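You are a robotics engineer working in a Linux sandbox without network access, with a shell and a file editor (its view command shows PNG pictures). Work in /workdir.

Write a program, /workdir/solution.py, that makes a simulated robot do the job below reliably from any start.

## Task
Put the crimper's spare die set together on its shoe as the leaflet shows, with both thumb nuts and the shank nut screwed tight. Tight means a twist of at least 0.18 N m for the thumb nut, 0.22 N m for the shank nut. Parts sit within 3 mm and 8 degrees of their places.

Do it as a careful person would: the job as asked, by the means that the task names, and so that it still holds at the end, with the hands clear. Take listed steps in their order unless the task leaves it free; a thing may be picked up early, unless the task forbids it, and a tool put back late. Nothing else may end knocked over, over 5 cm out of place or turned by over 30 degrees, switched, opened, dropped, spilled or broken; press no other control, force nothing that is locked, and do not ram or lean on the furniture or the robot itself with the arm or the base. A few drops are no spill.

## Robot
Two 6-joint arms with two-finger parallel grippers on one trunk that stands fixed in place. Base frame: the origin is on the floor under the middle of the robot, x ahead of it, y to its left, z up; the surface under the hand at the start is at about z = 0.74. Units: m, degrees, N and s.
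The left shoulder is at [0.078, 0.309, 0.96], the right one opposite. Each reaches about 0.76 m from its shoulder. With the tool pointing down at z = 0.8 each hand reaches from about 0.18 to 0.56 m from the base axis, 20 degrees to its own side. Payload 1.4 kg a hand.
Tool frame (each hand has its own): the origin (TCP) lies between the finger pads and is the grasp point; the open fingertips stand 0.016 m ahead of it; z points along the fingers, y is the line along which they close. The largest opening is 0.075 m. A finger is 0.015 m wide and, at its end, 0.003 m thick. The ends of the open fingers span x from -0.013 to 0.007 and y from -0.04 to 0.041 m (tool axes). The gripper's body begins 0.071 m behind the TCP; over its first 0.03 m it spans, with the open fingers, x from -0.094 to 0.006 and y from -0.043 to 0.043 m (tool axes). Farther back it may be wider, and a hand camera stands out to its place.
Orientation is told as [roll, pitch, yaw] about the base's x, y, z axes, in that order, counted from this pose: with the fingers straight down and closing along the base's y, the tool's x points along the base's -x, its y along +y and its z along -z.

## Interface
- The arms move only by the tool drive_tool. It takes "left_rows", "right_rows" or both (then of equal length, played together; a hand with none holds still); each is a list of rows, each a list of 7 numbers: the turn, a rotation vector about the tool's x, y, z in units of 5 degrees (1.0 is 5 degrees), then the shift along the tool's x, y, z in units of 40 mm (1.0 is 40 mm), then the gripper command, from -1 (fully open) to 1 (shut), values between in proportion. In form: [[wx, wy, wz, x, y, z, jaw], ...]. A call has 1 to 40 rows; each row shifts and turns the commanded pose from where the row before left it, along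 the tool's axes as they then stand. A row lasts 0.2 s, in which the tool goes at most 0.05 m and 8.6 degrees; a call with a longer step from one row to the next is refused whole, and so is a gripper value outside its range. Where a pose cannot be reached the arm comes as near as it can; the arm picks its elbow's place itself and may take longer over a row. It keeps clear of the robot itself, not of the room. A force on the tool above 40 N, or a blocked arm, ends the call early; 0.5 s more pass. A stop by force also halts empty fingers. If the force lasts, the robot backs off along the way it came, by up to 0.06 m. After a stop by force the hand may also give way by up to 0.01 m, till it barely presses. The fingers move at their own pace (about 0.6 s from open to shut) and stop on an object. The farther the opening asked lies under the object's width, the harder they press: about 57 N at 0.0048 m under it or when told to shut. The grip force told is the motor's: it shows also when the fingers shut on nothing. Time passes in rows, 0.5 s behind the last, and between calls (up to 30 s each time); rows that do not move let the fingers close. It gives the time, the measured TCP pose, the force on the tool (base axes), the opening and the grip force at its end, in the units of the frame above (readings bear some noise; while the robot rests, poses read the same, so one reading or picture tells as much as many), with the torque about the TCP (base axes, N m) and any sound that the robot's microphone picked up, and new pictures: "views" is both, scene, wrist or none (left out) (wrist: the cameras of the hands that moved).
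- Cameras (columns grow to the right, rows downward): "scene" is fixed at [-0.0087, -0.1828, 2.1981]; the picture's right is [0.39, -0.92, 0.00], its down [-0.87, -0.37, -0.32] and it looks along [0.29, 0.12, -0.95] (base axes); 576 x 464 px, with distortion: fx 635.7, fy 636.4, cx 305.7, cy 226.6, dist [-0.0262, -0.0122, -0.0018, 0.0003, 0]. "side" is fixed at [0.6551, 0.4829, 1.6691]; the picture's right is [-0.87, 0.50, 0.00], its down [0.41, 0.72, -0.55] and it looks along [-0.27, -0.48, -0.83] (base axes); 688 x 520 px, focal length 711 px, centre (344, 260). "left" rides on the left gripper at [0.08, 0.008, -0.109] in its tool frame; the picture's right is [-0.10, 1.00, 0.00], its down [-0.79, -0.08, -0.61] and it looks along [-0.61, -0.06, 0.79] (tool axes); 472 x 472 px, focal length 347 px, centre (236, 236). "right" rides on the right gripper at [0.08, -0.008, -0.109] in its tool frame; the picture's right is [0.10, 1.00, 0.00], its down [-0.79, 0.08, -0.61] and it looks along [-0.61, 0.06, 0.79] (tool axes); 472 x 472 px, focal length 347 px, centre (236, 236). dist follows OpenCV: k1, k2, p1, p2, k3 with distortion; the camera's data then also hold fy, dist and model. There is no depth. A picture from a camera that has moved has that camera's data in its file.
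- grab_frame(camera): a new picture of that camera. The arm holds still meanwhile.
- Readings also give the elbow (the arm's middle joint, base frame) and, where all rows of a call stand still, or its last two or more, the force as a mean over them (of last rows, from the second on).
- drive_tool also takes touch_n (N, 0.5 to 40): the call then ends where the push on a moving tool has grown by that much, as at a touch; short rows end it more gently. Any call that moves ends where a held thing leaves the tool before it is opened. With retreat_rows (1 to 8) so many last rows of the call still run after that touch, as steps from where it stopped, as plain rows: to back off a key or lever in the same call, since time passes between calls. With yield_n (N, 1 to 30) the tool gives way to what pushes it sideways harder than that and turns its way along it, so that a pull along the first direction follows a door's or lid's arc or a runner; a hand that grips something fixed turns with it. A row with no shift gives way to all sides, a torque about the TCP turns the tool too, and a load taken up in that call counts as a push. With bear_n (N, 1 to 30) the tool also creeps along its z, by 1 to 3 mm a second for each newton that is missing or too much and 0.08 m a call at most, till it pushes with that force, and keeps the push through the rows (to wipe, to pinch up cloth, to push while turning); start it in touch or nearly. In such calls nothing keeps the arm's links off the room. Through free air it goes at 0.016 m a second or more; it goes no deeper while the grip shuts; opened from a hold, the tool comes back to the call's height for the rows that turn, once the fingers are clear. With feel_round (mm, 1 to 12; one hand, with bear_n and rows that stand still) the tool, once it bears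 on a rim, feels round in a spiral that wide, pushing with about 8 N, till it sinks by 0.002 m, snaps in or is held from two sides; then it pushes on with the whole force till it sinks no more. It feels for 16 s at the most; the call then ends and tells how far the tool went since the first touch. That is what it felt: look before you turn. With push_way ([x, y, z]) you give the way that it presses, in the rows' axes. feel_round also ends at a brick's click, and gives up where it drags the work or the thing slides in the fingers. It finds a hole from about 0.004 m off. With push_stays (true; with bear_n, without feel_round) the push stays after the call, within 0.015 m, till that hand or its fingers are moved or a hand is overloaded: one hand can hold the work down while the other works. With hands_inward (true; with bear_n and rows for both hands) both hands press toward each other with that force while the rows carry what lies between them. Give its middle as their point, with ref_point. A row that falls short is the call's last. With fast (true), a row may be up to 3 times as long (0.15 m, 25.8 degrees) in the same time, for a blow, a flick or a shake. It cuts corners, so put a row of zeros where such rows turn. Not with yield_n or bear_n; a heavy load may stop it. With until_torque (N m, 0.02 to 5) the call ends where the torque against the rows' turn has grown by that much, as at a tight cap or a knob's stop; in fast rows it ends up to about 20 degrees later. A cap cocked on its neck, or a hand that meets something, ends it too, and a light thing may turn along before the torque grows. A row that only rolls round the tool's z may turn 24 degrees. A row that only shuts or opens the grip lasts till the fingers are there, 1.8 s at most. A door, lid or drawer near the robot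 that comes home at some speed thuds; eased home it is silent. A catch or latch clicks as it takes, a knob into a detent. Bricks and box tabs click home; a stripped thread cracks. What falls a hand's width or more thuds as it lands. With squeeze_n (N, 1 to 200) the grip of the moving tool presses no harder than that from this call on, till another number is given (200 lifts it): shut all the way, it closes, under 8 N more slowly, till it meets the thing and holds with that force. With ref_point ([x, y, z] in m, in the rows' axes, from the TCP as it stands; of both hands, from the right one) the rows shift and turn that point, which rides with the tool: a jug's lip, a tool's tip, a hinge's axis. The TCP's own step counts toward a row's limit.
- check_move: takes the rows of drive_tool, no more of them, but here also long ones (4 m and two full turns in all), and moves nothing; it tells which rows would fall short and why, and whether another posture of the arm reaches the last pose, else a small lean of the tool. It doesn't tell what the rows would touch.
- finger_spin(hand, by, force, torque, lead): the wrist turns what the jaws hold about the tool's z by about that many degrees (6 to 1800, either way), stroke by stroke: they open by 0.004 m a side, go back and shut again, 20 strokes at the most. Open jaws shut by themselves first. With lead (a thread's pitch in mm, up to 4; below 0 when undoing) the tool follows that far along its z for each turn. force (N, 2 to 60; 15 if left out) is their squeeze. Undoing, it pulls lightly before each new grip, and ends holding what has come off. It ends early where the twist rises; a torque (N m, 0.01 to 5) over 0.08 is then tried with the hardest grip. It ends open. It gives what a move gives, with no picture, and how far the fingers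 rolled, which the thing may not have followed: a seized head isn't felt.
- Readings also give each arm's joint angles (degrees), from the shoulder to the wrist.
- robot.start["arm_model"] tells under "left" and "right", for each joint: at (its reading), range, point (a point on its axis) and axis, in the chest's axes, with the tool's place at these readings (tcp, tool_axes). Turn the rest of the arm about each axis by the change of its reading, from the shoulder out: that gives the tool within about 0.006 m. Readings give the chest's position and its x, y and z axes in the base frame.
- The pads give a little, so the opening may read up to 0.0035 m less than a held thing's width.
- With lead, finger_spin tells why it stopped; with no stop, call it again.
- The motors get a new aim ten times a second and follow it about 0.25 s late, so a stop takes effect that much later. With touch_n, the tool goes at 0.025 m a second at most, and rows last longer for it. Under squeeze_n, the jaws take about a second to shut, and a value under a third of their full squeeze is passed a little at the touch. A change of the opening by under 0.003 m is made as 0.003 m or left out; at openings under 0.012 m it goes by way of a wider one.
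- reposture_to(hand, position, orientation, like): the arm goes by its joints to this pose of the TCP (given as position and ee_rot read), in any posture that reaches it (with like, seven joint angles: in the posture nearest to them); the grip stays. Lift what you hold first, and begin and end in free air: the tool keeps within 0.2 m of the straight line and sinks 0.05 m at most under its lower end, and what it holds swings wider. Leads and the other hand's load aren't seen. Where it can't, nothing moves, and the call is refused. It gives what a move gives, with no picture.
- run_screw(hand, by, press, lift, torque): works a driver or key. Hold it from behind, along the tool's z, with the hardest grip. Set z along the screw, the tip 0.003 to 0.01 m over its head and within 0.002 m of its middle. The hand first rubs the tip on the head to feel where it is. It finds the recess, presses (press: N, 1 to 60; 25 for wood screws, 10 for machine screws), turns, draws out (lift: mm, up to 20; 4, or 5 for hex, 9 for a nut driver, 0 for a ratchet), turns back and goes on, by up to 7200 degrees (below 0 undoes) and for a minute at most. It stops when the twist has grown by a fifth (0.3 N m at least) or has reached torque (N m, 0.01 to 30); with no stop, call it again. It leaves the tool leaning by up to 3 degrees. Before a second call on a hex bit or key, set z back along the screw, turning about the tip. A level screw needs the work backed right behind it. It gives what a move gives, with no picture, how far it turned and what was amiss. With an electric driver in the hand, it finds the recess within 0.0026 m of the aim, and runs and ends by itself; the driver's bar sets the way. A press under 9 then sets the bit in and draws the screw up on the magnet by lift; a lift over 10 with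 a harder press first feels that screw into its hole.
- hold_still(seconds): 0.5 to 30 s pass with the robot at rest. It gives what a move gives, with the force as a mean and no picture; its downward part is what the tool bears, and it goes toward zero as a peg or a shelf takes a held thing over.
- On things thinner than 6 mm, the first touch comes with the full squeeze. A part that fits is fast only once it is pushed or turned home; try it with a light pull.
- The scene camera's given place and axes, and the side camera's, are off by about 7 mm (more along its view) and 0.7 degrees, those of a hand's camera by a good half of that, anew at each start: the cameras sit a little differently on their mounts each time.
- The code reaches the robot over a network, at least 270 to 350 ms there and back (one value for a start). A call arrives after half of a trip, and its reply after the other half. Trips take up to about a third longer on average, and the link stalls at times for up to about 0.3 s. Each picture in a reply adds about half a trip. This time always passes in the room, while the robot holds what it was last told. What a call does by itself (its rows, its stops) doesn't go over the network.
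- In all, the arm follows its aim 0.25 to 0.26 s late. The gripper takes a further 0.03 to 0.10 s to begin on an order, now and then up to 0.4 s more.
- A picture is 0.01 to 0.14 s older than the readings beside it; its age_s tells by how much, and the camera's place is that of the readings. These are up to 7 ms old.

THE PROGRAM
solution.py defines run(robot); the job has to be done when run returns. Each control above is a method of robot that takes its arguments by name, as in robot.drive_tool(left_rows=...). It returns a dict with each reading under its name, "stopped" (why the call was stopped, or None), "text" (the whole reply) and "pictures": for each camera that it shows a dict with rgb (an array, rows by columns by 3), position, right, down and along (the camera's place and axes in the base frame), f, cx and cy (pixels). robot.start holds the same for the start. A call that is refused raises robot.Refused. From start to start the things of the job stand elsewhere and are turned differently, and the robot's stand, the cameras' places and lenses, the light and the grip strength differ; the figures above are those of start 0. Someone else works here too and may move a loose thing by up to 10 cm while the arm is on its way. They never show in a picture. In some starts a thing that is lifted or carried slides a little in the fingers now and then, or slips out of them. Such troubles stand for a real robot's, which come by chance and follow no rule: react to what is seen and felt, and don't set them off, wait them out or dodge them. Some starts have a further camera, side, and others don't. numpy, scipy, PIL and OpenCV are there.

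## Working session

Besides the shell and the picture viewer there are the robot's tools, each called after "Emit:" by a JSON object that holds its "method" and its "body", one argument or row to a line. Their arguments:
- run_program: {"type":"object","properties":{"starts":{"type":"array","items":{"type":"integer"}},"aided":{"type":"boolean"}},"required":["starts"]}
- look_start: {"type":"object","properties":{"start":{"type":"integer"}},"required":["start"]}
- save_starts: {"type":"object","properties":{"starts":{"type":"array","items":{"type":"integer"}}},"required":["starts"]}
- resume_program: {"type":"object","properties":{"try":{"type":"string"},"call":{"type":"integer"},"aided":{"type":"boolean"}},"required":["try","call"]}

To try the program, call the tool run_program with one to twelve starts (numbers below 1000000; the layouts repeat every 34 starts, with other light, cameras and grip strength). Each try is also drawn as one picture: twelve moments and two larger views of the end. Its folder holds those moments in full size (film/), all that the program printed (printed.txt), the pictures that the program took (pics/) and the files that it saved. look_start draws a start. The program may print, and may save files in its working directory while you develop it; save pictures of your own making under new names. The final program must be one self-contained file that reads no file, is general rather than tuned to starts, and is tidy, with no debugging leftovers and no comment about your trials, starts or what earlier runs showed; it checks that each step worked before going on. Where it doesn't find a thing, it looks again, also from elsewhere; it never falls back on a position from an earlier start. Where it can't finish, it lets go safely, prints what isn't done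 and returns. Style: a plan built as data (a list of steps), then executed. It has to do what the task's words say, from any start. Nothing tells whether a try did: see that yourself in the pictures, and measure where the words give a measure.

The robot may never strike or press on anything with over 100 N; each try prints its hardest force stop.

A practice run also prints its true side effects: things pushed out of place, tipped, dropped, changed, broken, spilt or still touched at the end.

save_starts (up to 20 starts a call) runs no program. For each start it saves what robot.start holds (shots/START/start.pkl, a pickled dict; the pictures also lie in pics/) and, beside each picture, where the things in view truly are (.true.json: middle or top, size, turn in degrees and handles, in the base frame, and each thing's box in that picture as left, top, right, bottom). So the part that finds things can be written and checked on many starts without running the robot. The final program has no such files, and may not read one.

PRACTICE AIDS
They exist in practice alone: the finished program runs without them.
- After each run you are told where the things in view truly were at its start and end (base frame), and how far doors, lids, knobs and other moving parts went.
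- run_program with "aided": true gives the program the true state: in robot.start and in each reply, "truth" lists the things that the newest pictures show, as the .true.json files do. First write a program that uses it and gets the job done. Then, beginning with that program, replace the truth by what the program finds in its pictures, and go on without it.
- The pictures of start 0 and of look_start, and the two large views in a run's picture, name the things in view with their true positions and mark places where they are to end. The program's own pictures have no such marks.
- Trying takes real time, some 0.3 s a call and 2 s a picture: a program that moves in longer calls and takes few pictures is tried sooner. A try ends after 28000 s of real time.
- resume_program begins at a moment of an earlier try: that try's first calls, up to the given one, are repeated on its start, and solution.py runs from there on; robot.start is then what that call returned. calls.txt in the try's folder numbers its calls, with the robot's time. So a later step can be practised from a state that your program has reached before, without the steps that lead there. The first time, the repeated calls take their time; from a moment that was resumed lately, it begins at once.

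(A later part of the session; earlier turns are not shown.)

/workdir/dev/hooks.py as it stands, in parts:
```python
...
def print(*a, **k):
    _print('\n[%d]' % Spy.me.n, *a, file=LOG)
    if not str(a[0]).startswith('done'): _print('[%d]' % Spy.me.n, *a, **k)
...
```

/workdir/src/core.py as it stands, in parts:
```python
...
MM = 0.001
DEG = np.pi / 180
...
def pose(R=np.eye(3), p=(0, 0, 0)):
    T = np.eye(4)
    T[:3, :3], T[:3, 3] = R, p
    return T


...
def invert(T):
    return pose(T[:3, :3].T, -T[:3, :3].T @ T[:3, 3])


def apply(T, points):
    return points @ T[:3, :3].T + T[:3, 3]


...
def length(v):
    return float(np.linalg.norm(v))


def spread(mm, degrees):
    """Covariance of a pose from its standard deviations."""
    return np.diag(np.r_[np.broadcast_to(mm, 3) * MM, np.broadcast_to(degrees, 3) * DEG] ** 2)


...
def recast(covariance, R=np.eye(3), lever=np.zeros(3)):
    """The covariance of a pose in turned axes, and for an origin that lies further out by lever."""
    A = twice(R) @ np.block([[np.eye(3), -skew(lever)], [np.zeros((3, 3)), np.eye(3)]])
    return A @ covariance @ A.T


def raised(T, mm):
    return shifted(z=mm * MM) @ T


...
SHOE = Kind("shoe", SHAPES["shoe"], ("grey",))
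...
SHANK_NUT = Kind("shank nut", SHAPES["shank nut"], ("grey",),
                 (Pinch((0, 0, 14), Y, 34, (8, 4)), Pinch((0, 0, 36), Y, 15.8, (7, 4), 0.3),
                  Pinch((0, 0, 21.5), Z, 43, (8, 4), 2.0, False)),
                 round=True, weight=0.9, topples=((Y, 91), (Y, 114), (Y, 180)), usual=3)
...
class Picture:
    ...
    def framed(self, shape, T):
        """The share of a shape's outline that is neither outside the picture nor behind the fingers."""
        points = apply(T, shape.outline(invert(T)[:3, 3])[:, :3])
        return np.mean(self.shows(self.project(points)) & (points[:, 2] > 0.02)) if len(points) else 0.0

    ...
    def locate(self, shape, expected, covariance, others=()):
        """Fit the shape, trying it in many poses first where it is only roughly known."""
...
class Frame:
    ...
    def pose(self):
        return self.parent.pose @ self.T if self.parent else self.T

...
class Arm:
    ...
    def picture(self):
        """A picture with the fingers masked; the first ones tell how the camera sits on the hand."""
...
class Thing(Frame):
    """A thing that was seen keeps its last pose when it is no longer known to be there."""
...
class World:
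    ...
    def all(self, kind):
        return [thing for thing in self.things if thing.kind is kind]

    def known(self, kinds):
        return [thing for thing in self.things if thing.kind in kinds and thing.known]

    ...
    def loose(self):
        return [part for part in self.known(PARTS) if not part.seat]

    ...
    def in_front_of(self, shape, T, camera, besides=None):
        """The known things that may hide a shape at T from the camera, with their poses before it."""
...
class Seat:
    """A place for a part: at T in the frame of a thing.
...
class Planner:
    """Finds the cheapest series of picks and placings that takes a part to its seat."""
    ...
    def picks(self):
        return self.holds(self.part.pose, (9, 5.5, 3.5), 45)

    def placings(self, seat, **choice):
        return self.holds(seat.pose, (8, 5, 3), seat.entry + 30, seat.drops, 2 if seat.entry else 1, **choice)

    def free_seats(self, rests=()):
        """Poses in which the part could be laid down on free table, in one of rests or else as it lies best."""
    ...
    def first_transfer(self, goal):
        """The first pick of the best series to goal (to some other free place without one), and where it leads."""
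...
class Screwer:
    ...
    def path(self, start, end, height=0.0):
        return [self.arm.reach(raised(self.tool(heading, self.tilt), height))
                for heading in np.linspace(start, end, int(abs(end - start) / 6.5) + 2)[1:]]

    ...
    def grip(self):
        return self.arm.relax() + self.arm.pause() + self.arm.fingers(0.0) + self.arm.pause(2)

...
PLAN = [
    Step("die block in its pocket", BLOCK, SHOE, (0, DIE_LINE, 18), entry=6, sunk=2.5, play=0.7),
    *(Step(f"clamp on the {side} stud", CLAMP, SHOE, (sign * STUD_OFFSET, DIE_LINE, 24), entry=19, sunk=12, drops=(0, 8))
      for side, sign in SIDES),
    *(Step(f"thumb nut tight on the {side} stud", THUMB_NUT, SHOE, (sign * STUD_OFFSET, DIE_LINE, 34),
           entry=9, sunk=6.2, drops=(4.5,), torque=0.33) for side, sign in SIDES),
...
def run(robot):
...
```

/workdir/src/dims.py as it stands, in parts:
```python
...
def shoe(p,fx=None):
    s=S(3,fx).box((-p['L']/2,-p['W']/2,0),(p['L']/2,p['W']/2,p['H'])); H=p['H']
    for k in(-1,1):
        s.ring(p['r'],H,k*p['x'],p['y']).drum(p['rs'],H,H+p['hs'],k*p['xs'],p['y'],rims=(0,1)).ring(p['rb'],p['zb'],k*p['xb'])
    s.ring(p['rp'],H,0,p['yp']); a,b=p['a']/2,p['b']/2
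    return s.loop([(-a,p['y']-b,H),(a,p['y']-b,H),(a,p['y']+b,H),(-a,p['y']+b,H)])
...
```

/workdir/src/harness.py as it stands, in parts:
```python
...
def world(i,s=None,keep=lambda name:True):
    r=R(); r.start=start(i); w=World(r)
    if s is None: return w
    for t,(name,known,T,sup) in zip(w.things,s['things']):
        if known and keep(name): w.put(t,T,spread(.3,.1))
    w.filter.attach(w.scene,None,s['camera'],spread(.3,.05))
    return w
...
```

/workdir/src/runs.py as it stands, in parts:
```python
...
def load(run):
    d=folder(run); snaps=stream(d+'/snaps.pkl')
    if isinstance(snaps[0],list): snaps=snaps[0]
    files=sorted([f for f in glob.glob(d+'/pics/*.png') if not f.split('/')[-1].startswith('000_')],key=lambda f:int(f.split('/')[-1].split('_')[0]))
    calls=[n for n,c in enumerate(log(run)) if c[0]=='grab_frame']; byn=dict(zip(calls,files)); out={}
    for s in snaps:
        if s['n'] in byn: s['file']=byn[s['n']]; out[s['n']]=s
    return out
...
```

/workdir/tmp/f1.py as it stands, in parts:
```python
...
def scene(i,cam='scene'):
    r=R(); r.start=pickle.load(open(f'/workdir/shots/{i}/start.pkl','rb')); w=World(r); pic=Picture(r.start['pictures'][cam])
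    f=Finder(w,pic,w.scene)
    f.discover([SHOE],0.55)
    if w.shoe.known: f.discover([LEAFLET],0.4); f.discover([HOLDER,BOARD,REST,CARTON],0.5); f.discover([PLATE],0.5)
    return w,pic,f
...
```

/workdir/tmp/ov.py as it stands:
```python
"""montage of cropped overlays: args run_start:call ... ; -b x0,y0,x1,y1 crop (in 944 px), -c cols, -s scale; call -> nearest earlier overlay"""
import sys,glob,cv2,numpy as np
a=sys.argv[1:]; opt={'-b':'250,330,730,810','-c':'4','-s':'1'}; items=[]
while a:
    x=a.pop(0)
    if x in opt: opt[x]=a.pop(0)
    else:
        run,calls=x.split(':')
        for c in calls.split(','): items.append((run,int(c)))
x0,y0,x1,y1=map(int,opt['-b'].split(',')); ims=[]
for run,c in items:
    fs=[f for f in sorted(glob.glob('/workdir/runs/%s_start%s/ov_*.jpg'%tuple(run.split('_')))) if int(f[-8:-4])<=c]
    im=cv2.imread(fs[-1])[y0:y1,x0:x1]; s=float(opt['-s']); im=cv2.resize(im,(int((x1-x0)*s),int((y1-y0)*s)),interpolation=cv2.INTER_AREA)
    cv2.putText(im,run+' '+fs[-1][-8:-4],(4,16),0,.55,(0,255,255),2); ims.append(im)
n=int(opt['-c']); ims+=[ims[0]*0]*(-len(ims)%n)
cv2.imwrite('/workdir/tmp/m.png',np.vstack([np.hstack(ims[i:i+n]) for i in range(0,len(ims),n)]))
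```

```bash
cd /workdir && cat parts/70_planner.py parts/55_terrain.py
```

```text
# ------------------------------------------------------------------ planning

@dataclass(eq=False)
class Seat:
    """A place for a part: at T in the frame of a thing.

    The part is clear of everything entry mm above it and counts as in below sunk mm.  It may be let go
    at the heights in drops, and has to be centred to within play mm.
    """
    on: Thing
    T: np.ndarray
    entry: float = 0.0
    sunk: float = np.inf
    drops: tuple = (0,)
    play: float = 2.0

    @property
    def pose(self):
        return self.on.pose @ self.T


@dataclass
class Hold:
    """One way for an arm to have a part in its fingers at one place; turn is one of the part's symmetries."""
    cost: float
    arm: Arm
    grip: Grip
    turn: np.ndarray
    opening: float
    drop: float


class Planner:
    """Finds the cheapest series of picks and placings that takes a part to its seat."""

    CRAMPED = {2: 2.5, 3: 1.2, 5: 0.4, 8: 0.1}
    REGRIP, HOPELESS = 3.0, 5.0
    SPOTS = ((0.34, 0.0), (0.36, -0.22), (0.36, 0.22))

    def __init__(self, world, part, without=(), more=()):
        self.world, self.part, self.kind = world, part, part.kind
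        self.terrain = world.terrain([part, *without], more)

    @staticmethod
    def strain(arm, q):
        """What it costs to work near the end of a joint's range or with a straight elbow."""
        reading = arm.joints.reading_for(q)
        slack = np.minimum(reading - JOINT_LOW, JOINT_HIGH - reading) / DEG
        return (np.maximum(0, 1 - slack / (12, 12, 34, 10, 12, 15)) ** 2).sum() * 8

    def grazes(self, T, grip, hand):
        """Whether a hand on its way to a grip would touch the part itself, which lies at T."""
        far = (invert(T) @ backed(T @ grip.T, 5000))[:3, 3]
        return self.kind.shape.hides(far, apply(grip.T, hand), MM).any()

    def holds(self, T, gaps, rise, drops=(0,), care=1.0, grips=None, arms=None):
        """For each arm and grip, the best way to hold the part at T and to rise from there."""
        tries = {}
        for part, grip in itertools.product(self.kind.equivalents(T), grips or self.kind.grips):
            tool = part @ grip.T
            tilt = np.arctan2(-tool[2, 0], -tool[2, 2]) / DEG
            if -45 < tilt < 72 and abs(tool[2, 1]) < 0.6:
                for arm in arms or self.world.arms:
                    q = arm.solve(tool, 3)
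                    if q is not None and (doubt := self.world.misgiving(arm, tool)) < self.HOPELESS:
                        cost = care * ((tilt - 5) / 40) ** 2 + self.strain(arm, q) + 0.1 * q[5] ** 2 + grip.cost / 2
                        tries.setdefault((arm, grip), []).append((cost + doubt, part))
        holds = {}
        for (arm, grip), entries in tries.items():
            best = None
            for (cost, part), drop in itertools.product(sorted(entries, key=lambda entry: entry[0]), drops):
                cost += 0.1 * drop
                risen = None if best and cost >= best.cost else arm.solve(raised(part @ grip.T, rise), 3)
                if risen is None:
                    continue
                cost += 0.25 * self.strain(arm, risen)
                q = arm.solve(raised(part @ grip.T, drop))
                for spare in gaps if q is not None else ():
                    opening = (grip.pinch.width + 2 * spare) * MM
                    room = self.terrain.room(arm, q, hand_at(opening))
                    total = cost + self.CRAMPED.get(room, 0) + 0.2 * (gaps[0] - spare)
                    if room and (not best or total < best.cost) and (grips or not self.grazes(part, grip, hand_at(opening))):
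                        best = Hold(total, arm, grip, invert(T) @ part, opening, drop)
            if best:
                holds[arm, grip] = best
        return holds

    def picks(self):
        return self.holds(self.part.pose, (9, 5.5, 3.5), 45)

    def placings(self, seat, **choice):
        return self.holds(seat.pose, (8, 5, 3), seat.entry + 30, seat.drops, 2 if seat.entry else 1, **choice)

    def free_seats(self, rests=()):
        """Poses in which the part could be laid down on free table, in one of rests or else as it lies best."""
        shoe = self.world.shoe.pose
        x, y = np.mgrid[-0.4:0.4:0.01, -0.17:0.05:0.01]
        points = apply(shoe, np.c_[x.ravel(), y.ravel(), np.zeros(x.size)])
        crowding = sum(self.terrain.height(points + offset * reach, 32) > TABLE + MM
                       for offset in BALL[BALL[:, 2] == 0] for reach in (0.005, 0.04, 0.07))
        for spot, rest in itertools.product(self.SPOTS, rests or self.kind.rests[:2 if self.kind.round else 1]):
            places = points[np.argsort(np.linalg.norm(points[:, :2] - spot, axis=1) + 0.02 * crowding)[:150]]
            alike = self.kind.round and abs(rest[2, 2]) > 0.95
            for yaw in range(0, 1 if alike else 360 if self.kind.round else 180, 30):
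                skin = apply(turned(Z, yaw) @ rest, self.kind.shape.points)
                free = (place for place in places if self.terrain.height(skin + place, 12).max() < TABLE + MM)
                for place in itertools.islice(free, 1):
                    yield Seat(self.world.shoe, invert(shoe) @ shifted(*place) @ turned(Z, yaw) @ rest)

    def placing(self, arm, seat):
        """The seat and the hold for the part as it now sits in the fingers.

        If seat cannot be reached, that is free table, where the part comes down askew if there is no other way.
        """
        grips = [Grip(invert(self.part.T), arm.pinch, 0.0)]
        askew = [self.kind.grounded(tool_axes(-75, tilt) @ self.part.T[:3, :3]) for tilt in (10, 35)]
        for seats in ([seat] if seat else [], self.free_seats(), self.free_seats(askew)):
            options = [(each, hold) for each in seats for hold in self.placings(each, grips=grips, arms=[arm]).values()]
            if options:
                return min(options, key=lambda option: option[1].cost)
        raise Trouble(f"no place to put the {self.kind.name} down")

    def first_transfer(self, goal):
        """The first pick of the best series to goal (to some other free place without one), and where it leads."""
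        picks, last = self.picks(), self.placings(goal) if goal else {}
        queue, order = [], itertools.count()

        def extend(cost, picks, seat, places, first):
            keys = [key for key in picks if key in places]
            if keys:
                key = min(keys, key=lambda key: picks[key].cost + places[key].cost)
                heapq.heappush(queue, (cost + picks[key].cost + places[key].cost, next(order), seat,
                                       first or (picks[key], seat)))

        extend(0.0, picks, goal, last, None)
        if queue and queue[0][0] < min(hold.cost for hold in picks.values()) + self.REGRIP + 1:
            return queue[0][3]
        stops = {seat: self.placings(seat) for seat in (self.free_seats() if picks and (last or not goal) else ())
                 if goal or length(gap(seat.pose, self.part.pose)[:2]) > 0.08}
        for seat, places in stops.items():
            extend(self.REGRIP, picks, seat, places, None)
        while queue:
            cost, _, seat, first = heapq.heappop(queue)
            if seat is goal or not goal:
                return first
            if seat in stops:
                picks = stops.pop(seat)
                extend(cost, picks, goal, last, first)
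                for other, places in stops.items():
                    extend(cost + self.REGRIP, picks, other, places, first)
        raise Blocked(f"no way to take the {self.kind.name} to its place")


def in_the_way(world, part, goal, staying):
    """A loose part, not one of staying, that has to be moved before part can get to goal."""
    ends = [part.middle, goal.pose[:3, 3]] if goal else [part.middle]
    others = sorted((other for other in world.loose() if other not in staying),
                    key=lambda other: min(length(other.middle - end) for end in ends))
    for count, other in enumerate(others, 1):
        with suppress(Blocked):
            Planner(world, part, without=others[:count]).first_transfer(goal)
            return other
    return None


def walled_in(world, part, ghosts):
    """Whether a part would be much harder to pick up with the ghosts of other parts in their places."""
    def cost(more):
        return min((hold.cost for hold in Planner(world, part, world.loose(), more).picks().values()), default=99)

    later = cost(ghosts)
    return later > 3 and later > cost(()) + 2


# ------------------------------------------------------------------ obstacles

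def hand_points():
    """Points on the hand, as three sets: one finger at no opening, the rest of the hand, and a unit ball."""
    outside = [(-7, 3, 16), (7, 3, 16), (-14, 4, 8), (7, 4, 8), (-29, 6, -10), (7, 7, -10),
               (-50, 10, -32), (8, 16, -32), (-94, 14, -57), (9, 34, -57)]
    tip, root = ([(x, y, z) for x, thick, z in corners for y in (0, thick)] for corners in (outside[:6], outside[4:]))
    camera = [(x, y, z) for x, z in ((89, -100), (102, -121), (84, -136), (66, -114)) for y in (-23, 23)]
    body = (Shape(1).block((-98, 12), (-46, 46), (-100, -55)).round_solid(((36, -200), (36, -100)), -44)
            .solid(camera).block((-20, 70), (-12, 12), (-135, -113)))
    ball = np.array([p for p in itertools.product((-1, 0, 1), repeat=3) if any(p)], float)
    return (np.vstack([Solid(tip).skin(4), Solid(root).skin(9)]), body.skin(16),
            ball / np.linalg.norm(ball, axis=1, keepdims=True))


FINGERTIP = 16
FINGER, HAND_BODY, BALL = hand_points()


def hand_at(opening):
    finger = FINGER + Y * opening / 2
    return np.vstack([finger, finger * (1, -1, 1), HAND_BODY])


OPEN_HAND = hand_at(Arm.OPEN)


class Terrain:
    """The height of everything on the table, mapped again with each of several margins around it."""

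    CORNER, CELLS = np.array([0.0, -0.85]), (1050, 1700)
    MARGINS = (2, 3, 5, 8, 12, 20, 32)
    DECK_EDGE, DECK_GUARD, DECK_TOP = 0.15, 0.172, 0.885

    def __init__(self, things):
        heights = np.full(self.CELLS, TABLE, np.float32)
        heights[:int(self.DECK_EDGE / MM)] = self.DECK_TOP
        for thing in things:
            for solid in thing.shape.solids:
                self._draw(heights, solid, thing.pose)
        self.maps = []
        for grown in range(1, self.MARGINS[-1] + 1):
            brush = cv2.getStructuringElement(cv2.MORPH_CROSS if grown % 2 else cv2.MORPH_RECT, (3, 3))
            heights = cv2.dilate(heights, brush)
            if grown in self.MARGINS:
                self.maps.append(heights)

    def _draw(self, heights, solid, T):
        cells = np.round((apply(T, solid.corners)[:, :2] - self.CORNER) / MM).astype(np.int32)
        low, high = np.maximum(cells.min(axis=0), 0), np.minimum(cells.max(axis=0) + 1, self.CELLS)
        if (high <= low).any():
            return
        mask = np.zeros(high - low, np.uint8)
        cv2.fillConvexPoly(mask, cv2.convexHull(np.ascontiguousarray((cells - low)[:, ::-1], np.int32)), 1)
        x, y = (np.mgrid[low[0]:high[0], low[1]:high[1]].T * MM + self.CORNER).T
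        top = np.full(x.shape, apply(T, solid.corners)[:, 2].max())
        for a, b, c, d in solid.planes @ invert(T):
            if c > 0.3:
                top = np.minimum(top, -(a * x + b * y + d) / c)
        window = heights[low[0]:high[0], low[1]:high[1]]
        window[:] = np.maximum(window, top * mask)

    def _cells(self, points):
        return tuple(np.clip(np.round((points[:, :2] - self.CORNER) / MM), 0, np.array(self.CELLS) - 1).astype(int).T)

    def height(self, points, margin):
        """The highest ground within margin mm of each point."""
        return self.maps[self.MARGINS.index(margin)][self._cells(points)]

    def clearance(self, points):
        """The widest margin (mm) that all these points keep."""
        rows, columns = self._cells(points)
        z = points[:, 2]
        for margin, heights in zip(self.MARGINS[::-1], self.maps[::-1]):
            near = z < heights[rows, columns] + margin * MM
            if not near.any():
                return margin
            rows, columns, z = rows[near], columns[near], z[near]
        return 0

    def guarded(self, arm, q):
        """Whether the robot, going by its own readings, would keep the hand from coming so near to its deck."""
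        x, _, z = apply(forward(arm.side, arm.joints.reading_for(q)), OPEN_HAND).T
        return ((x < self.DECK_GUARD) & (z < self.DECK_TOP)).any()

    def room(self, arm, q, points, floor=0.0):
        """The clearance of an arm at q whose hand, with its load, is made of points and is to stay above floor."""
        T, joints, _ = chain(arm.side, q)
        if (points @ T[2, :3]).min() + T[2, 3] < floor or T[0, 3] < 0.4 and self.guarded(arm, q):
            return 0
        centres = [joints[4], joints[3], 0.7 * joints[3] + 0.3 * joints[2], 0.4 * joints[3] + 0.6 * joints[2]]
        return self.clearance(np.vstack([apply(T, points)] + [centre + 0.045 * BALL for centre in centres]))
```

```bash
cd /workdir && ls runs/040_start229/ov_0[12]*.jpg | sed 's/.*ov_//; s/.jpg//' | tr '\n' ' '; python tmp/ov.py 040_229:179,181,196,219,224,230,232,241,490 -c 3 -s 0.6
```

```text
0101 0104 0108 0110 0112 0115 0123 0126 0128 0130 0133 0139 0141 0143 0146 0152 0155 0157 0159 0162 0169 0179 0181 0185 0187 0191 0193 0196 0199 0202 0204 0206 0210 0213 0216 0219 0221 0224 0227 0229 0232 0237 0241 0244 0246 0248 0251 0258 0260 0262 0265 0271 0274 0278 0280 0282 0285 
```

View /workdir/tmp/m.png

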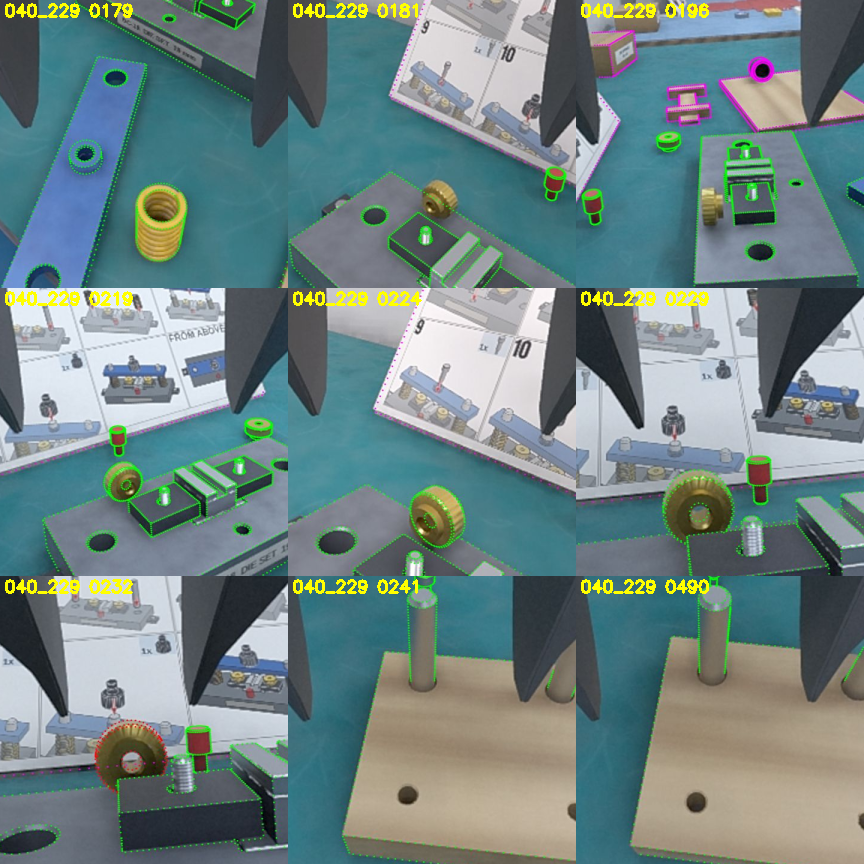

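```bash
cd /workdir && cat tmp/ov.py; python - <<'EOF'
import cv2, numpy as np
ims=[cv2.imread('/workdir/runs/040_start229/ov_%04d.jpg'%n) for n in (232,237,241,490)]
cv2.imwrite('/workdir/tmp/m.png',np.vstack([np.hstack([cv2.resize(i,(700,700)) for i in ims[k:k+2]]) for k in (0,2)]))
EOF
```

```text
"""montage of cropped overlays: args run_start:call ... ; -b x0,y0,x1,y1 crop (in 944 px), -c cols, -s scale; call -> nearest earlier overlay"""
import sys,glob,cv2,numpy as np
a=sys.argv[1:]; opt={'-b':'250,330,730,810','-c':'4','-s':'1'}; items=[]
while a:
    x=a.pop(0)
    if x in opt: opt[x]=a.pop(0)
    else:
        run,calls=x.split(':')
        for c in calls.split(','): items.append((run,int(c)))
x0,y0,x1,y1=map(int,opt['-b'].split(',')); ims=[]
for run,c in items:
    fs=[f for f in sorted(glob.glob('/workdir/runs/%s_start%s/ov_*.jpg'%tuple(run.split('_')))) if int(f[-8:-4])<=c]
    im=cv2.imread(fs[-1])[y0:y1,x0:x1]; s=float(opt['-s']); im=cv2.resize(im,(int((x1-x0)*s),int((y1-y0)*s)),interpolation=cv2.INTER_AREA)
    cv2.putText(im,run+' '+fs[-1][-8:-4],(4,16),0,.55,(0,255,255),2); ims.append(im)
n=int(opt['-c']); ims+=[ims[0]*0]*(-len(ims)%n)
cv2.imwrite('/workdir/tmp/m.png',np.vstack([np.hstack(ims[i:i+n]) for i in range(0,len(ims),n)]))
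```

View /workdir/tmp/m.png

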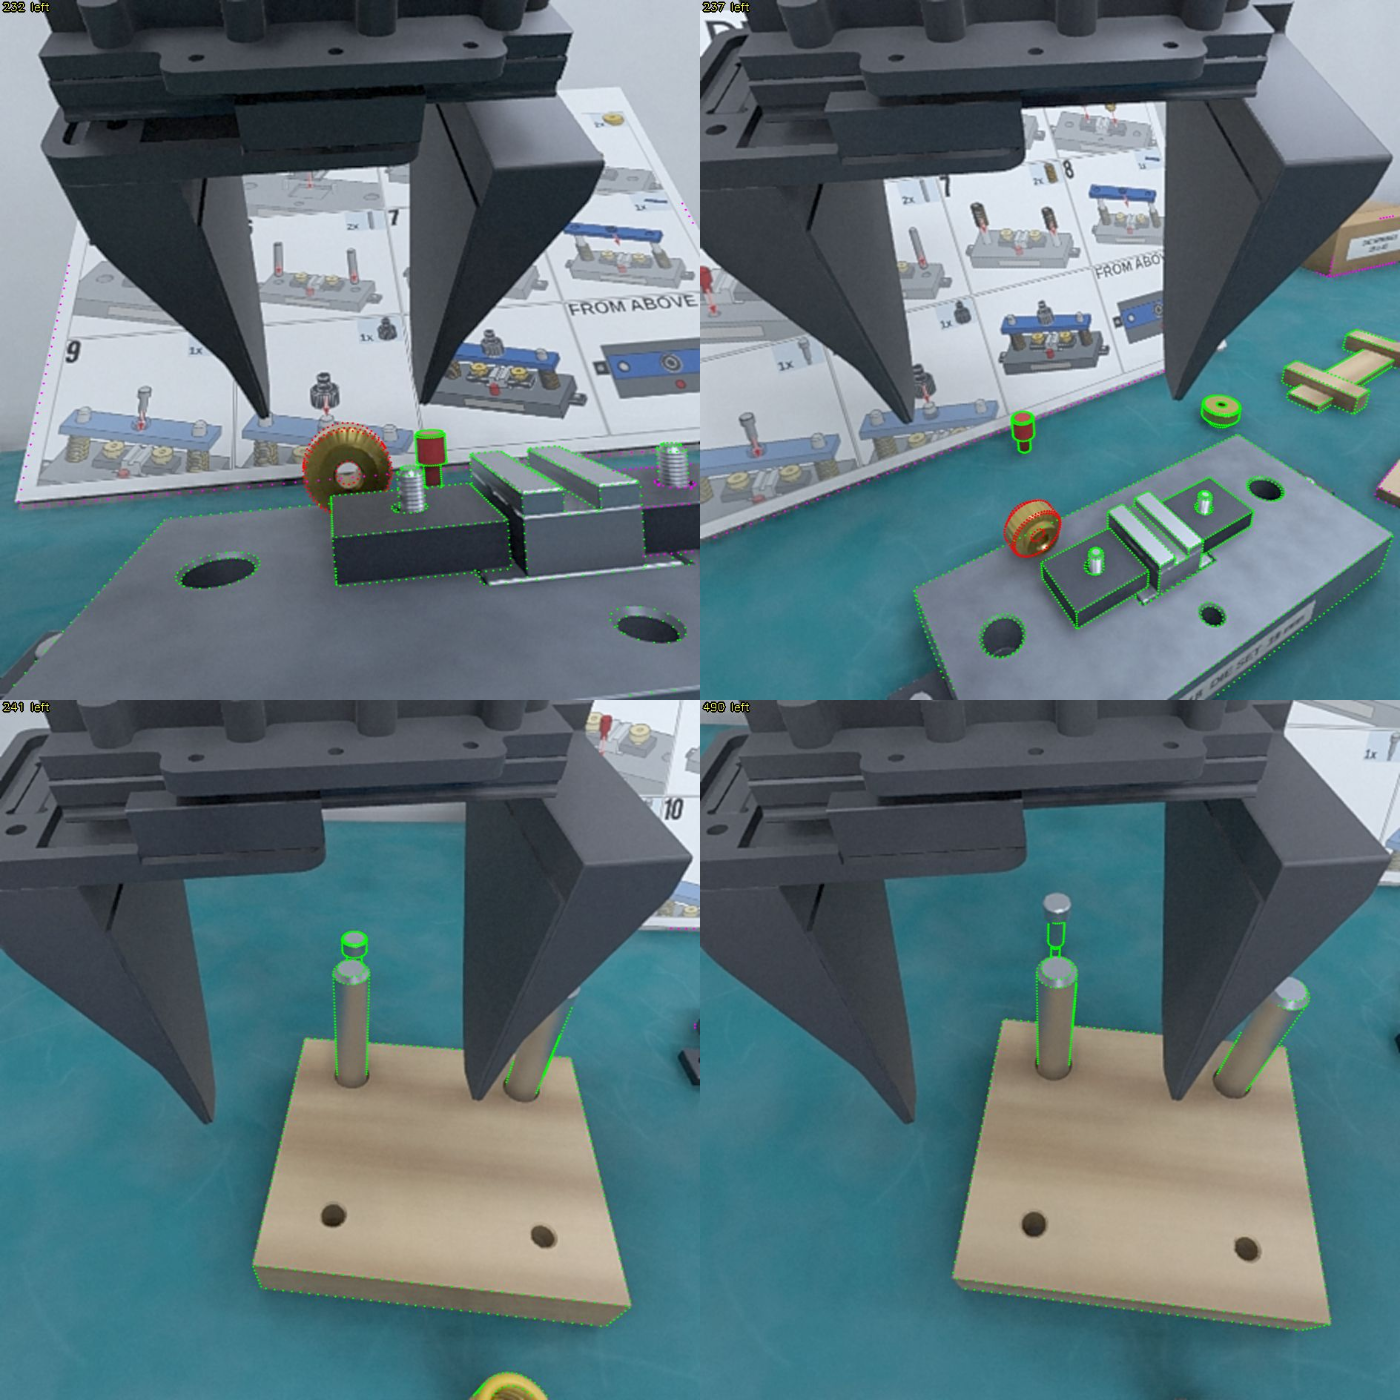

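```bash
cd /workdir && cat src/runs.py; cat > tmp/w234.py <<'EOF'
import sys; sys.path.insert(0,'/workdir/src')
from harness import *
S=runs.load('040_234')
for n in (max(k for k in S if k<37), max(k for k in S if k<896)):
    s=S[n]; w=world(234,s)
    for t,seated in zip(w.things,s['seated']): t.seat=seated or None
    part=w.all(SHANK_NUT)[0]
    print(n,'nut',np.round(part.middle,3),np.round(part.pose[:3,2],2),'shoe',np.round(w.shoe.pose[:3,3],3))
    ghosts=[]; places={SHOE:w.shoe.pose}
    for step in PLAN[:-1]:
        places[step.part]=places[step.on]@step.T; ghosts.append(Thing(step.part,places[step.part]))
    for name,P in (('now',Planner(w,part,w.loose(),())),('later',Planner(w,part,w.loose(),ghosts)),('as is',Planner(w,part))):
        h=sorted(P.picks().values(),key=lambda h:h.cost)
        print(name,len(h),[(round(x.cost,1),x.arm.side,x.grip.pinch.width) for x in h[:8]])
EOF
python tmp/w234.py; python tmp/ov.py 040_234:28,894,899 -b 0,0,944,944 -c 3 -s 0.55
```

```text
import glob, json, pickle, sys, cv2, numpy as np
sys.path.insert(0,'/workdir/src')
from core import *
def folder(run): return glob.glob('/workdir/runs/%s*'%run)[0] if '_' not in run else '/workdir/runs/%s_start%s'%tuple(run.split('_'))
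def stream(path):
    f=open(path,'rb'); out=[]
    while True:
        try: out.append(pickle.load(f))
        except EOFError: return out
def log(run): return stream(folder(run)+'/log.pkl')
def load(run):
    d=folder(run); snaps=stream(d+'/snaps.pkl')
    if isinstance(snaps[0],list): snaps=snaps[0]
    files=sorted([f for f in glob.glob(d+'/pics/*.png') if not f.split('/')[-1].startswith('000_')],key=lambda f:int(f.split('/')[-1].split('_')[0]))
    calls=[n for n,c in enumerate(log(run)) if c[0]=='grab_frame']; byn=dict(zip(calls,files)); out={}
    for s in snaps:
        if s['n'] in byn: s['file']=byn[s['n']]; out[s['n']]=s
    return out
def picture(s):
    j=json.load(open(s['file'][:-4]+'.json')); j['rgb']=cv2.imread(s['file'])[...,::-1].copy()
    p=Picture(j)
    if s['side'] in('left','right'): p.free=~p.silhouette(fingers_shape(s['width']),invert(s['mount']),2)
    return p
35 nut [ 0.544 -0.142  0.755] [ 0.92 -0.02 -0.4 ] shoe [0.531 0.003 0.74 ]
now 6 [(np.float64(2.0), 'right', 15.8), (np.float64(3.0), 'right', 34), (np.float64(3.3), 'right', 34), (np.float64(5.2), 'right', 15.8), (np.float64(6.0), 'right', 34), (np.float64(7.6), 'right', 34)]
later 0 []
as is 6 [(np.float64(2.0), 'right', 15.8), (np.float64(3.0), 'right', 34), (np.float64(3.3), 'right', 34), (np.float64(6.0), 'right', 34), (np.float64(6.5), 'right', 15.8), (np.float64(7.6), 'right', 34)]
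895 nut [ 0.544 -0.143  0.756] [ 0.91 -0.02 -0.41] shoe [0.532 0.002 0.74 ]
now 9 [(np.float64(3.3), 'right', 34), (np.float64(3.6), 'right', 34), (np.float64(3.8), 'right', 34), (np.float64(4.6), 'right', 34), (np.float64(4.7), 'right', 34), (np.float64(4.8), 'left', 34), (np.float64(4.8), 'right', 34), (np.float64(9.4), 'left', 34)]
later 9 [(np.float64(3.3), 'right', 34), (np.float64(3.6), 'right', 34), (np.float64(3.8), 'right', 34), (np.float64(4.6), 'right', 34), (np.float64(4.7), 'right', 34), (np.float64(4.8), 'left', 34), (np.float64(4.8), 'right', 34), (np.float64(9.4), 'left', 34)]
as is 9 [(np.float64(3.3), 'right', 34), (np.float64(3.6), 'right', 34), (np.float64(3.8), 'right', 34), (np.float64(4.6), 'right', 34), (np.float64(4.7), 'right', 34), (np.float64(4.8), 'left', 34), (np.float64(4.8), 'right', 34), (np.float64(9.4), 'left', 34)]
```

View /workdir/tmp/m.png

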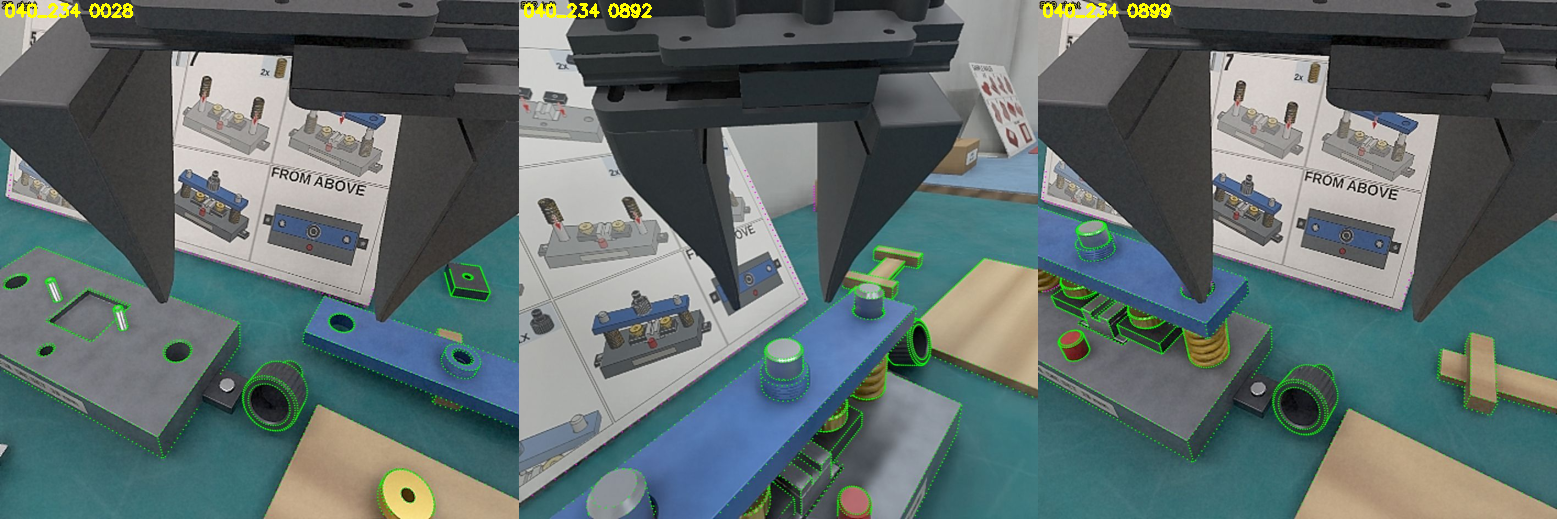

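```bash
cd /workdir && cat > tmp/w234.py <<'EOF'
import sys; sys.path.insert(0,'/workdir/src')
from harness import *
S=runs.load('040_234')
for n in [k for k in S if 894<k<930]:
    s=S[n]; w=world(234,s)
    for t,seated in zip(w.things,s['seated']): t.seat=seated or None
    part=w.all(SHANK_NUT)[0]; step=PLAN[-1]
    seat=Seat(w.all(step.on)[0], step.T, step.entry, step.sunk, step.drops, step.play)
    P=Planner(w,part); picks=P.picks(); last=P.placings(seat)
    print(n,len(picks),len(last),[(round(h.cost,1),h.arm.side,h.grip.pinch.width,round(np.arctan2(-(part.pose@h.turn@h.grip.T)[2,0],-(part.pose@h.turn@h.grip.T)[2,2])/DEG)) for h in sorted(picks.values(),key=lambda h:h.cost)[:5]])
    try: h,se=P.first_transfer(seat); print('  ok',h.cost,se is seat,np.round(se.pose[:3,3],3),np.round(se.pose[:3,2],2))
    except Blocked: print('  blocked')
EOF
python tmp/w234.py; grep -n "PICK" runs/040_start234/dev.txt | head -5; head -30 runs/040_start234/dev.txt | cut -c1-150
```

```text
Still running in the background as job /tmp/bash_jobs.1000/0390f671ba78 (pid 12156).
```

```bash
cat /tmp/bash_jobs.1000/0390f671ba78/stdout; kill -- -$(cat /tmp/bash_jobs.1000/0390f671ba78/pid); cd /workdir; head -30 runs/040_start234/dev.txt | cut -c1-150; nproc; uptime
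```

```text
[5] FOUND shoe 0.82/0.82 at [0.539, 0.018, 0.766] tilt 0 
[5] FOUND leaflet 0.75/0.79 at [0.755, 0.053, 0.873] tilt 0 
[5] FOUND board 0.83/0.83 at [0.479, -0.25, 0.744] tilt 0 
[5] FOUND holder 0.77/0.77 at [0.41, 0.24, 0.754] tilt 0 
[5] FOUND punch plate 0.70/0.71 at [0.614, -0.226, 0.756] tilt 2 
[22] FOUND rest 0.73/0.73 at [0.617, -0.283, 0.747] tilt 0 
[22] FOUND clamp 0.79/0.80 at [0.472, -0.373, 0.749] tilt 22 
[22] FOUND thumb nut 0.72/0.72 at [0.511, -0.22, 0.755] tilt 0 
[24] FOUND thumb nut 0.64/0.64 at [0.34, -0.25, 0.747] tilt 0 
[26] FOUND clamp 0.71/0.71 at [0.72, -0.25, 0.745] tilt 0 
[28] FOUND shank nut 0.70/0.70 at [0.544, -0.142, 0.755] tilt 114 
[30] FOUND die block 0.80/0.80 at [0.427, -0.002, 0.75] tilt 0 
[30] FOUND punch 0.70/0.70 at [0.335, 0.024, 0.764] tilt 0 
[30] FOUND spring 0.75/0.75 at [0.527, 0.159, 0.76] tilt 0 
[33] FOUND pillar 0.80/0.80 at [0.448, 0.186, 0.795] tilt 0 
[33] FOUND pillar 0.79/0.79 at [0.446, 0.276, 0.794] tilt 0 
[35] FOUND spring 0.75/0.75 at [0.5, 0.361, 0.761] tilt 0 
[35] FOUND stop pin 0.76/0.76 at [0.643, 0.344, 0.753] tilt 0 sits 110.4 -18.3 73.1; 
[37] t=144 PICK die block left direct tilt 30 cost 0.9 opening 42.0; 
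[49] place direct cost 1.8 drop 0 width 23.5 slid [-0.8 -0.1  0.6 -0.2 -0.1 -0.4]; over [-0.2 -0.2  8.   0.2  0.  -0.1]; in 0 -0.9; sits 0.4 -0.6 0.4;
[61] done: die block in its pocket
sits 337.1 -24.6 76.4; 
[66] t=228 PICK punch plate right via tilt 20 cost 2.4 opening 38.4; 
[78] place via cost 0.2 drop 0 width 19.7 slid [-1.1 -0.  -1.7  0.1 -0.3  0.3]; over [ 1.4  0.2  5.1  0.  -0.2 -0.2]; in 0 -0.3; sits 339.2 -24.1 76.2
[92] t=291 PICK clamp right direct tilt 51 cost 4.2 opening 46.0; 
[105] place direct cost 3.8 drop 8 width 27.3 slid [ 0.1  0.  -1.1 -0.2  0.2  0.3]; over [-0.  -0.8 22.8 -0.  -0.  -0.1]; in 0 15.3; in 0 5.5; sits 0.
[118] done: clamp on the left stud
sits 350.5 -16.7 23.2; 
[121] t=365 PICK clamp right direct tilt 13 cost 1.4 opening 46.0; 
2
 12:06:20 up 15:00,  0 users,  load average: 1.00, 0.94, 1.46
```

```bash
cd /workdir && cat > tmp/w234.py <<'EOF'
import os; os.environ['OMP_NUM_THREADS']=os.environ['OPENBLAS_NUM_THREADS']='1'
import sys; sys.path.insert(0,'/workdir/src')
from harness import *
S=runs.load('040_234')
for n in [895]:
    s=S[n]; w=world(234,s)
    for t,seated in zip(w.things,s['seated']): t.seat=seated or None
    part=w.all(SHANK_NUT)[0]; step=PLAN[-1]
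    seat=Seat(w.all(step.on)[0], step.T, step.entry, step.sunk, step.drops, step.play)
    P=Planner(w,part); t=time.time(); picks=P.picks(); last=P.placings(seat)
    def d(h):
        T=part.pose@h.turn@h.grip.T
        return (round(h.cost,1),h.arm.side,h.grip.pinch.width,'tilt',round(np.arctan2(-T[2,0],-T[2,2])/DEG),'toolz.partz',round(h.grip.T[2,2],2),'toolx.partz',round(h.grip.T[2,0],2))
    print(n,len(picks),len(last),time.time()-t,flush=True)
    for h in sorted(picks.values(),key=lambda h:h.cost): print(d(h))
    seats=list(P.free_seats()); print(len(seats),time.time()-t,flush=True)
    for se in seats:
        pl=P.placings(se); keys=[k for k in picks if k in pl]
        print(np.round(se.pose[:3,3],2),np.round(se.pose[:3,2],2),len(pl),len(keys),len([k for k in pl if k in last]),round(time.time()-t),flush=True)
EOF
timeout 300 python tmp/w234.py
```

```text
895 9 216 1.932161808013916
(np.float64(3.3), 'right', 34, 'tilt', 56, 'toolz.partz', np.float64(0.98), 'toolx.partz', np.float64(-0.17))
(np.float64(3.6), 'right', 34, 'tilt', 51, 'toolz.partz', np.float64(0.97), 'toolx.partz', np.float64(-0.26))
(np.float64(3.8), 'right', 34, 'tilt', 46, 'toolz.partz', np.float64(0.94), 'toolx.partz', np.float64(-0.34))
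(np.float64(4.6), 'right', 34, 'tilt', 36, 'toolz.partz', np.float64(0.87), 'toolx.partz', np.float64(-0.5))
(np.float64(4.7), 'right', 34, 'tilt', 51, 'toolz.partz', np.float64(0.97), 'toolx.partz', np.float64(-0.26))
(np.float64(4.8), 'left', 34, 'tilt', 56, 'toolz.partz', np.float64(0.98), 'toolx.partz', np.float64(-0.17))
(np.float64(4.8), 'right', 34, 'tilt', 41, 'toolz.partz', np.float64(0.91), 'toolx.partz', np.float64(-0.42))
(np.float64(9.4), 'left', 34, 'tilt', 51, 'toolz.partz', np.float64(0.97), 'toolx.partz', np.float64(-0.26))
(np.float64(11.6), 'left', 34, 'tilt', 51, 'toolz.partz', np.float64(0.97), 'toolx.partz', np.float64(-0.26))
39 1.959172010421753
[ 0.36 -0.    0.74] [0. 0. 1.] 326 0 166 7
[ 0.34 -0.    0.76] [ 1.   -0.   -0.02] 304 0 1 8
[ 0.34 -0.01  0.76] [ 0.87  0.5  -0.02] 498 0 17 10
[ 0.35 -0.02  0.76] [ 0.5   0.87 -0.02] 543 0 49 11
[ 0.36 -0.02  0.76] [-0.    1.   -0.02] 410 0 9 13
[ 0.37 -0.02  0.76] [-0.5   0.87 -0.02] 526 0 57 15
[ 0.38 -0.01  0.76] [-0.87  0.5  -0.02] 511 0 73 16
[ 0.38 -0.    0.76] [-1.    0.   -0.02] 292 0 40 17
[0.38 0.01 0.76] [-0.87 -0.5  -0.02] 436 0 73 19
[0.37 0.02 0.76] [-0.5  -0.87 -0.02] 384 0 49 20
[0.36 0.02 0.76] [ 0.   -1.   -0.02] 174 0 16 20
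[0.35 0.02 0.76] [ 0.5  -0.87 -0.02] 418 0 46 22
[0.34 0.01 0.76] [ 0.87 -0.5  -0.02] 409 0 14 23
[ 0.36 -0.09  0.74] [0. 0. 1.] 330 0 166 28
[ 0.34 -0.09  0.76] [ 1.   -0.   -0.02] 321 0 13 29
[ 0.34 -0.1   0.76] [ 0.87  0.5  -0.02] 487 0 11 30
[ 0.35 -0.11  0.76] [ 0.5   0.87 -0.02] 517 0 70 32
[ 0.36 -0.11  0.76] [-0.    1.   -0.02] 452 0 52 33
[ 0.37 -0.11  0.76] [-0.5   0.87 -0.02] 524 0 58 35
[ 0.38 -0.1   0.76] [-0.87  0.5  -0.02] 469 0 73 37
[ 0.38 -0.09  0.76] [-1.    0.   -0.02] 315 0 41 38
[ 0.38 -0.08  0.76] [-0.87 -0.5  -0.02] 421 0 57 39
[ 0.37 -0.07  0.76] [-0.5  -0.87 -0.02] 291 0 4 40
[ 0.36 -0.07  0.76] [ 0.   -1.   -0.02] 213 0 46 40
[ 0.35 -0.07  0.76] [ 0.5  -0.87 -0.02] 402 0 38 42
[ 0.34 -0.08  0.76] [ 0.87 -0.5  -0.02] 339 0 30 43
[0.36 0.05 0.74] [0. 0. 1.] 322 0 162 49
[0.34 0.05 0.76] [ 1.   -0.   -0.02] 317 0 7 50
[0.35 0.04 0.76] [ 0.87  0.5  -0.02] 477 0 16 52
[0.35 0.03 0.76] [ 0.5   0.87 -0.02] 515 0 20 54
[0.36 0.03 0.76] [-0.    1.   -0.02] 398 0 12 56
[0.37 0.03 0.76] [-0.5   0.87 -0.02] 481 0 28 58
[0.38 0.04 0.76] [-0.87  0.5  -0.02] 487 0 69 59
[0.39 0.05 0.76] [-1.    0.   -0.02] 268 0 40 61
[0.38 0.06 0.76] [-0.87 -0.5  -0.02] 401 0 74 62
[0.37 0.07 0.76] [-0.5  -0.87 -0.02] 381 0 50 64
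[0.36 0.07 0.76] [ 0.   -1.   -0.02] 183 0 29 65
[0.35 0.07 0.76] [ 0.5  -0.87 -0.02] 394 0 51 66
[0.35 0.06 0.76] [ 0.87 -0.5  -0.02] 418 0 14 68
```

```bash
cd /workdir && cat > tmp/st.py <<'EOF'
"""support of a part fitted at its seat, when the seat is empty and when it is filled"""
import os; os.environ['OMP_NUM_THREADS']=os.environ['OPENBLAS_NUM_THREADS']='1'
import sys; sys.path.insert(0,'/workdir/src')
from harness import *
cv2.setNumThreads(1)
from multiprocessing import Pool
def job(run):
    S=runs.load(run); out=[]; last={}
    for n,s in S.items():
        if s['side']=='scene' or not s['things'][0][1]: continue
        done=sum(s['seated'])
        if any(s['held'][6:]) : continue
        w=world(int(run.split('_')[1]),s); p=None; back=invert(w.scene.pose)
        for k in (done-1,done):
            if not 0<=k<len(PLAN): continue
            step=PLAN[k]; T=w.all(step.on)[0].pose@step.T
            if step.torque and k==done: T=raised(T,5.5)
            there=[t for t in w.known([step.part]) if length(t.pose[:3,3]-T[:3,3])<0.012 or length(t.middle-apply(T,step.part.middle))<0.012]
            key=(k,bool(there))
            if last.get(key,0)>=4: continue
            for t in there: t.known=False
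            U=back@T
            if U[2,3]<0.4:
                p=p or runs.picture(s)
                if p.framed(step.part.shape,U)>.8:
                    q=p
                    while step.part.shape.roughness*MM*q.focal[0]>1.4*max(length(apply(U,step.part.middle)),0.1): q=q.halved
                    m=q.locate(step.part.shape,U,recast(spread((3,3,2),0.4),back[:3,:3]),w.in_front_of(step.part.shape,U,w.scene))
                    out.append((step.part.name,bool(there),m.support,m.count,run,n)); last[key]=last.get(key,0)+1
            for t in there: t.known=True
    return out
if __name__=='__main__':
    rs=['040_%d'%s for s in (213,216,218,221,223,225,230,227,231,234)]
    with Pool(2) as P: res=sum(P.map(job,rs,1),[])
    for name in dict.fromkeys(st.part.name for st in PLAN):
        for there in (False,True):
            v=[r for r in res if r[0]==name and r[1]==there]
            if v: print('%-12s %-5s n=%3d'%(name,there,len(v)),np.round(np.percentile([r[2] for r in v],(0,10,50,90,100)),2),'count',np.percentile([r[3] for r in v],(0,50)), '' if there else max(v,key=lambda r:r[2])[3:])
EOF
time timeout 550 python tmp/st.py
```

```text
die block    False n= 40 [0.21 0.24 0.29 0.46 0.6 ] count [150.  160.5] (152, '040_216', 9)
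die block    True  n= 23 [0.67 0.71 0.75 0.8  0.84] count [148. 162.] 
clamp        False n=  4 [0.22 0.23 0.29 0.39 0.41] count [106.  156.5] (106, '040_234', 89)
clamp        True  n= 60 [0.51 0.65 0.74 0.79 0.95] count [ 15. 125.] 
thumb nut    False n= 47 [0.15 0.2  0.23 0.27 0.38] count [111. 150.] (143, '040_216', 189)
thumb nut    True  n= 80 [0.57 0.68 0.73 0.77 0.79] count [138. 156.] 
stop pin     False n= 25 [0.16 0.17 0.19 0.31 0.38] count [76. 99.] (76, '040_234', 561)
stop pin     True  n= 22 [0.67 0.72 0.82 0.91 0.96] count [ 97. 107.] 
pillar       False n= 18 [0.12 0.12 0.15 0.2  0.22] count [ 90.  106.5] (108, '040_218', 708)
pillar       True  n= 24 [0.64 0.75 0.81 0.85 0.86] count [ 74. 108.] 
spring       False n=  8 [0.16 0.19 0.37 0.49 0.52] count [ 66.  111.5] (66, '040_234', 744)
spring       True  n= 31 [0.   0.54 0.79 0.85 0.88] count [  0. 146.] 
punch plate  True  n=  9 [0.7  0.7  0.73 0.77 0.79] count [244. 322.] 
punch        False n=  2 [0.4  0.4  0.41 0.41 0.41] count [154.  156.5] (154, '040_230', 741)
punch        True  n= 40 [0.   0.   0.73 0.99 1.06] count [ 0. 15.] 
shank nut    True  n= 36 [0.67 0.7  0.76 0.8  0.81] count [179. 272.] 
real	0m33.105s
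user	1m1.078s
sys	0m1.243s
```

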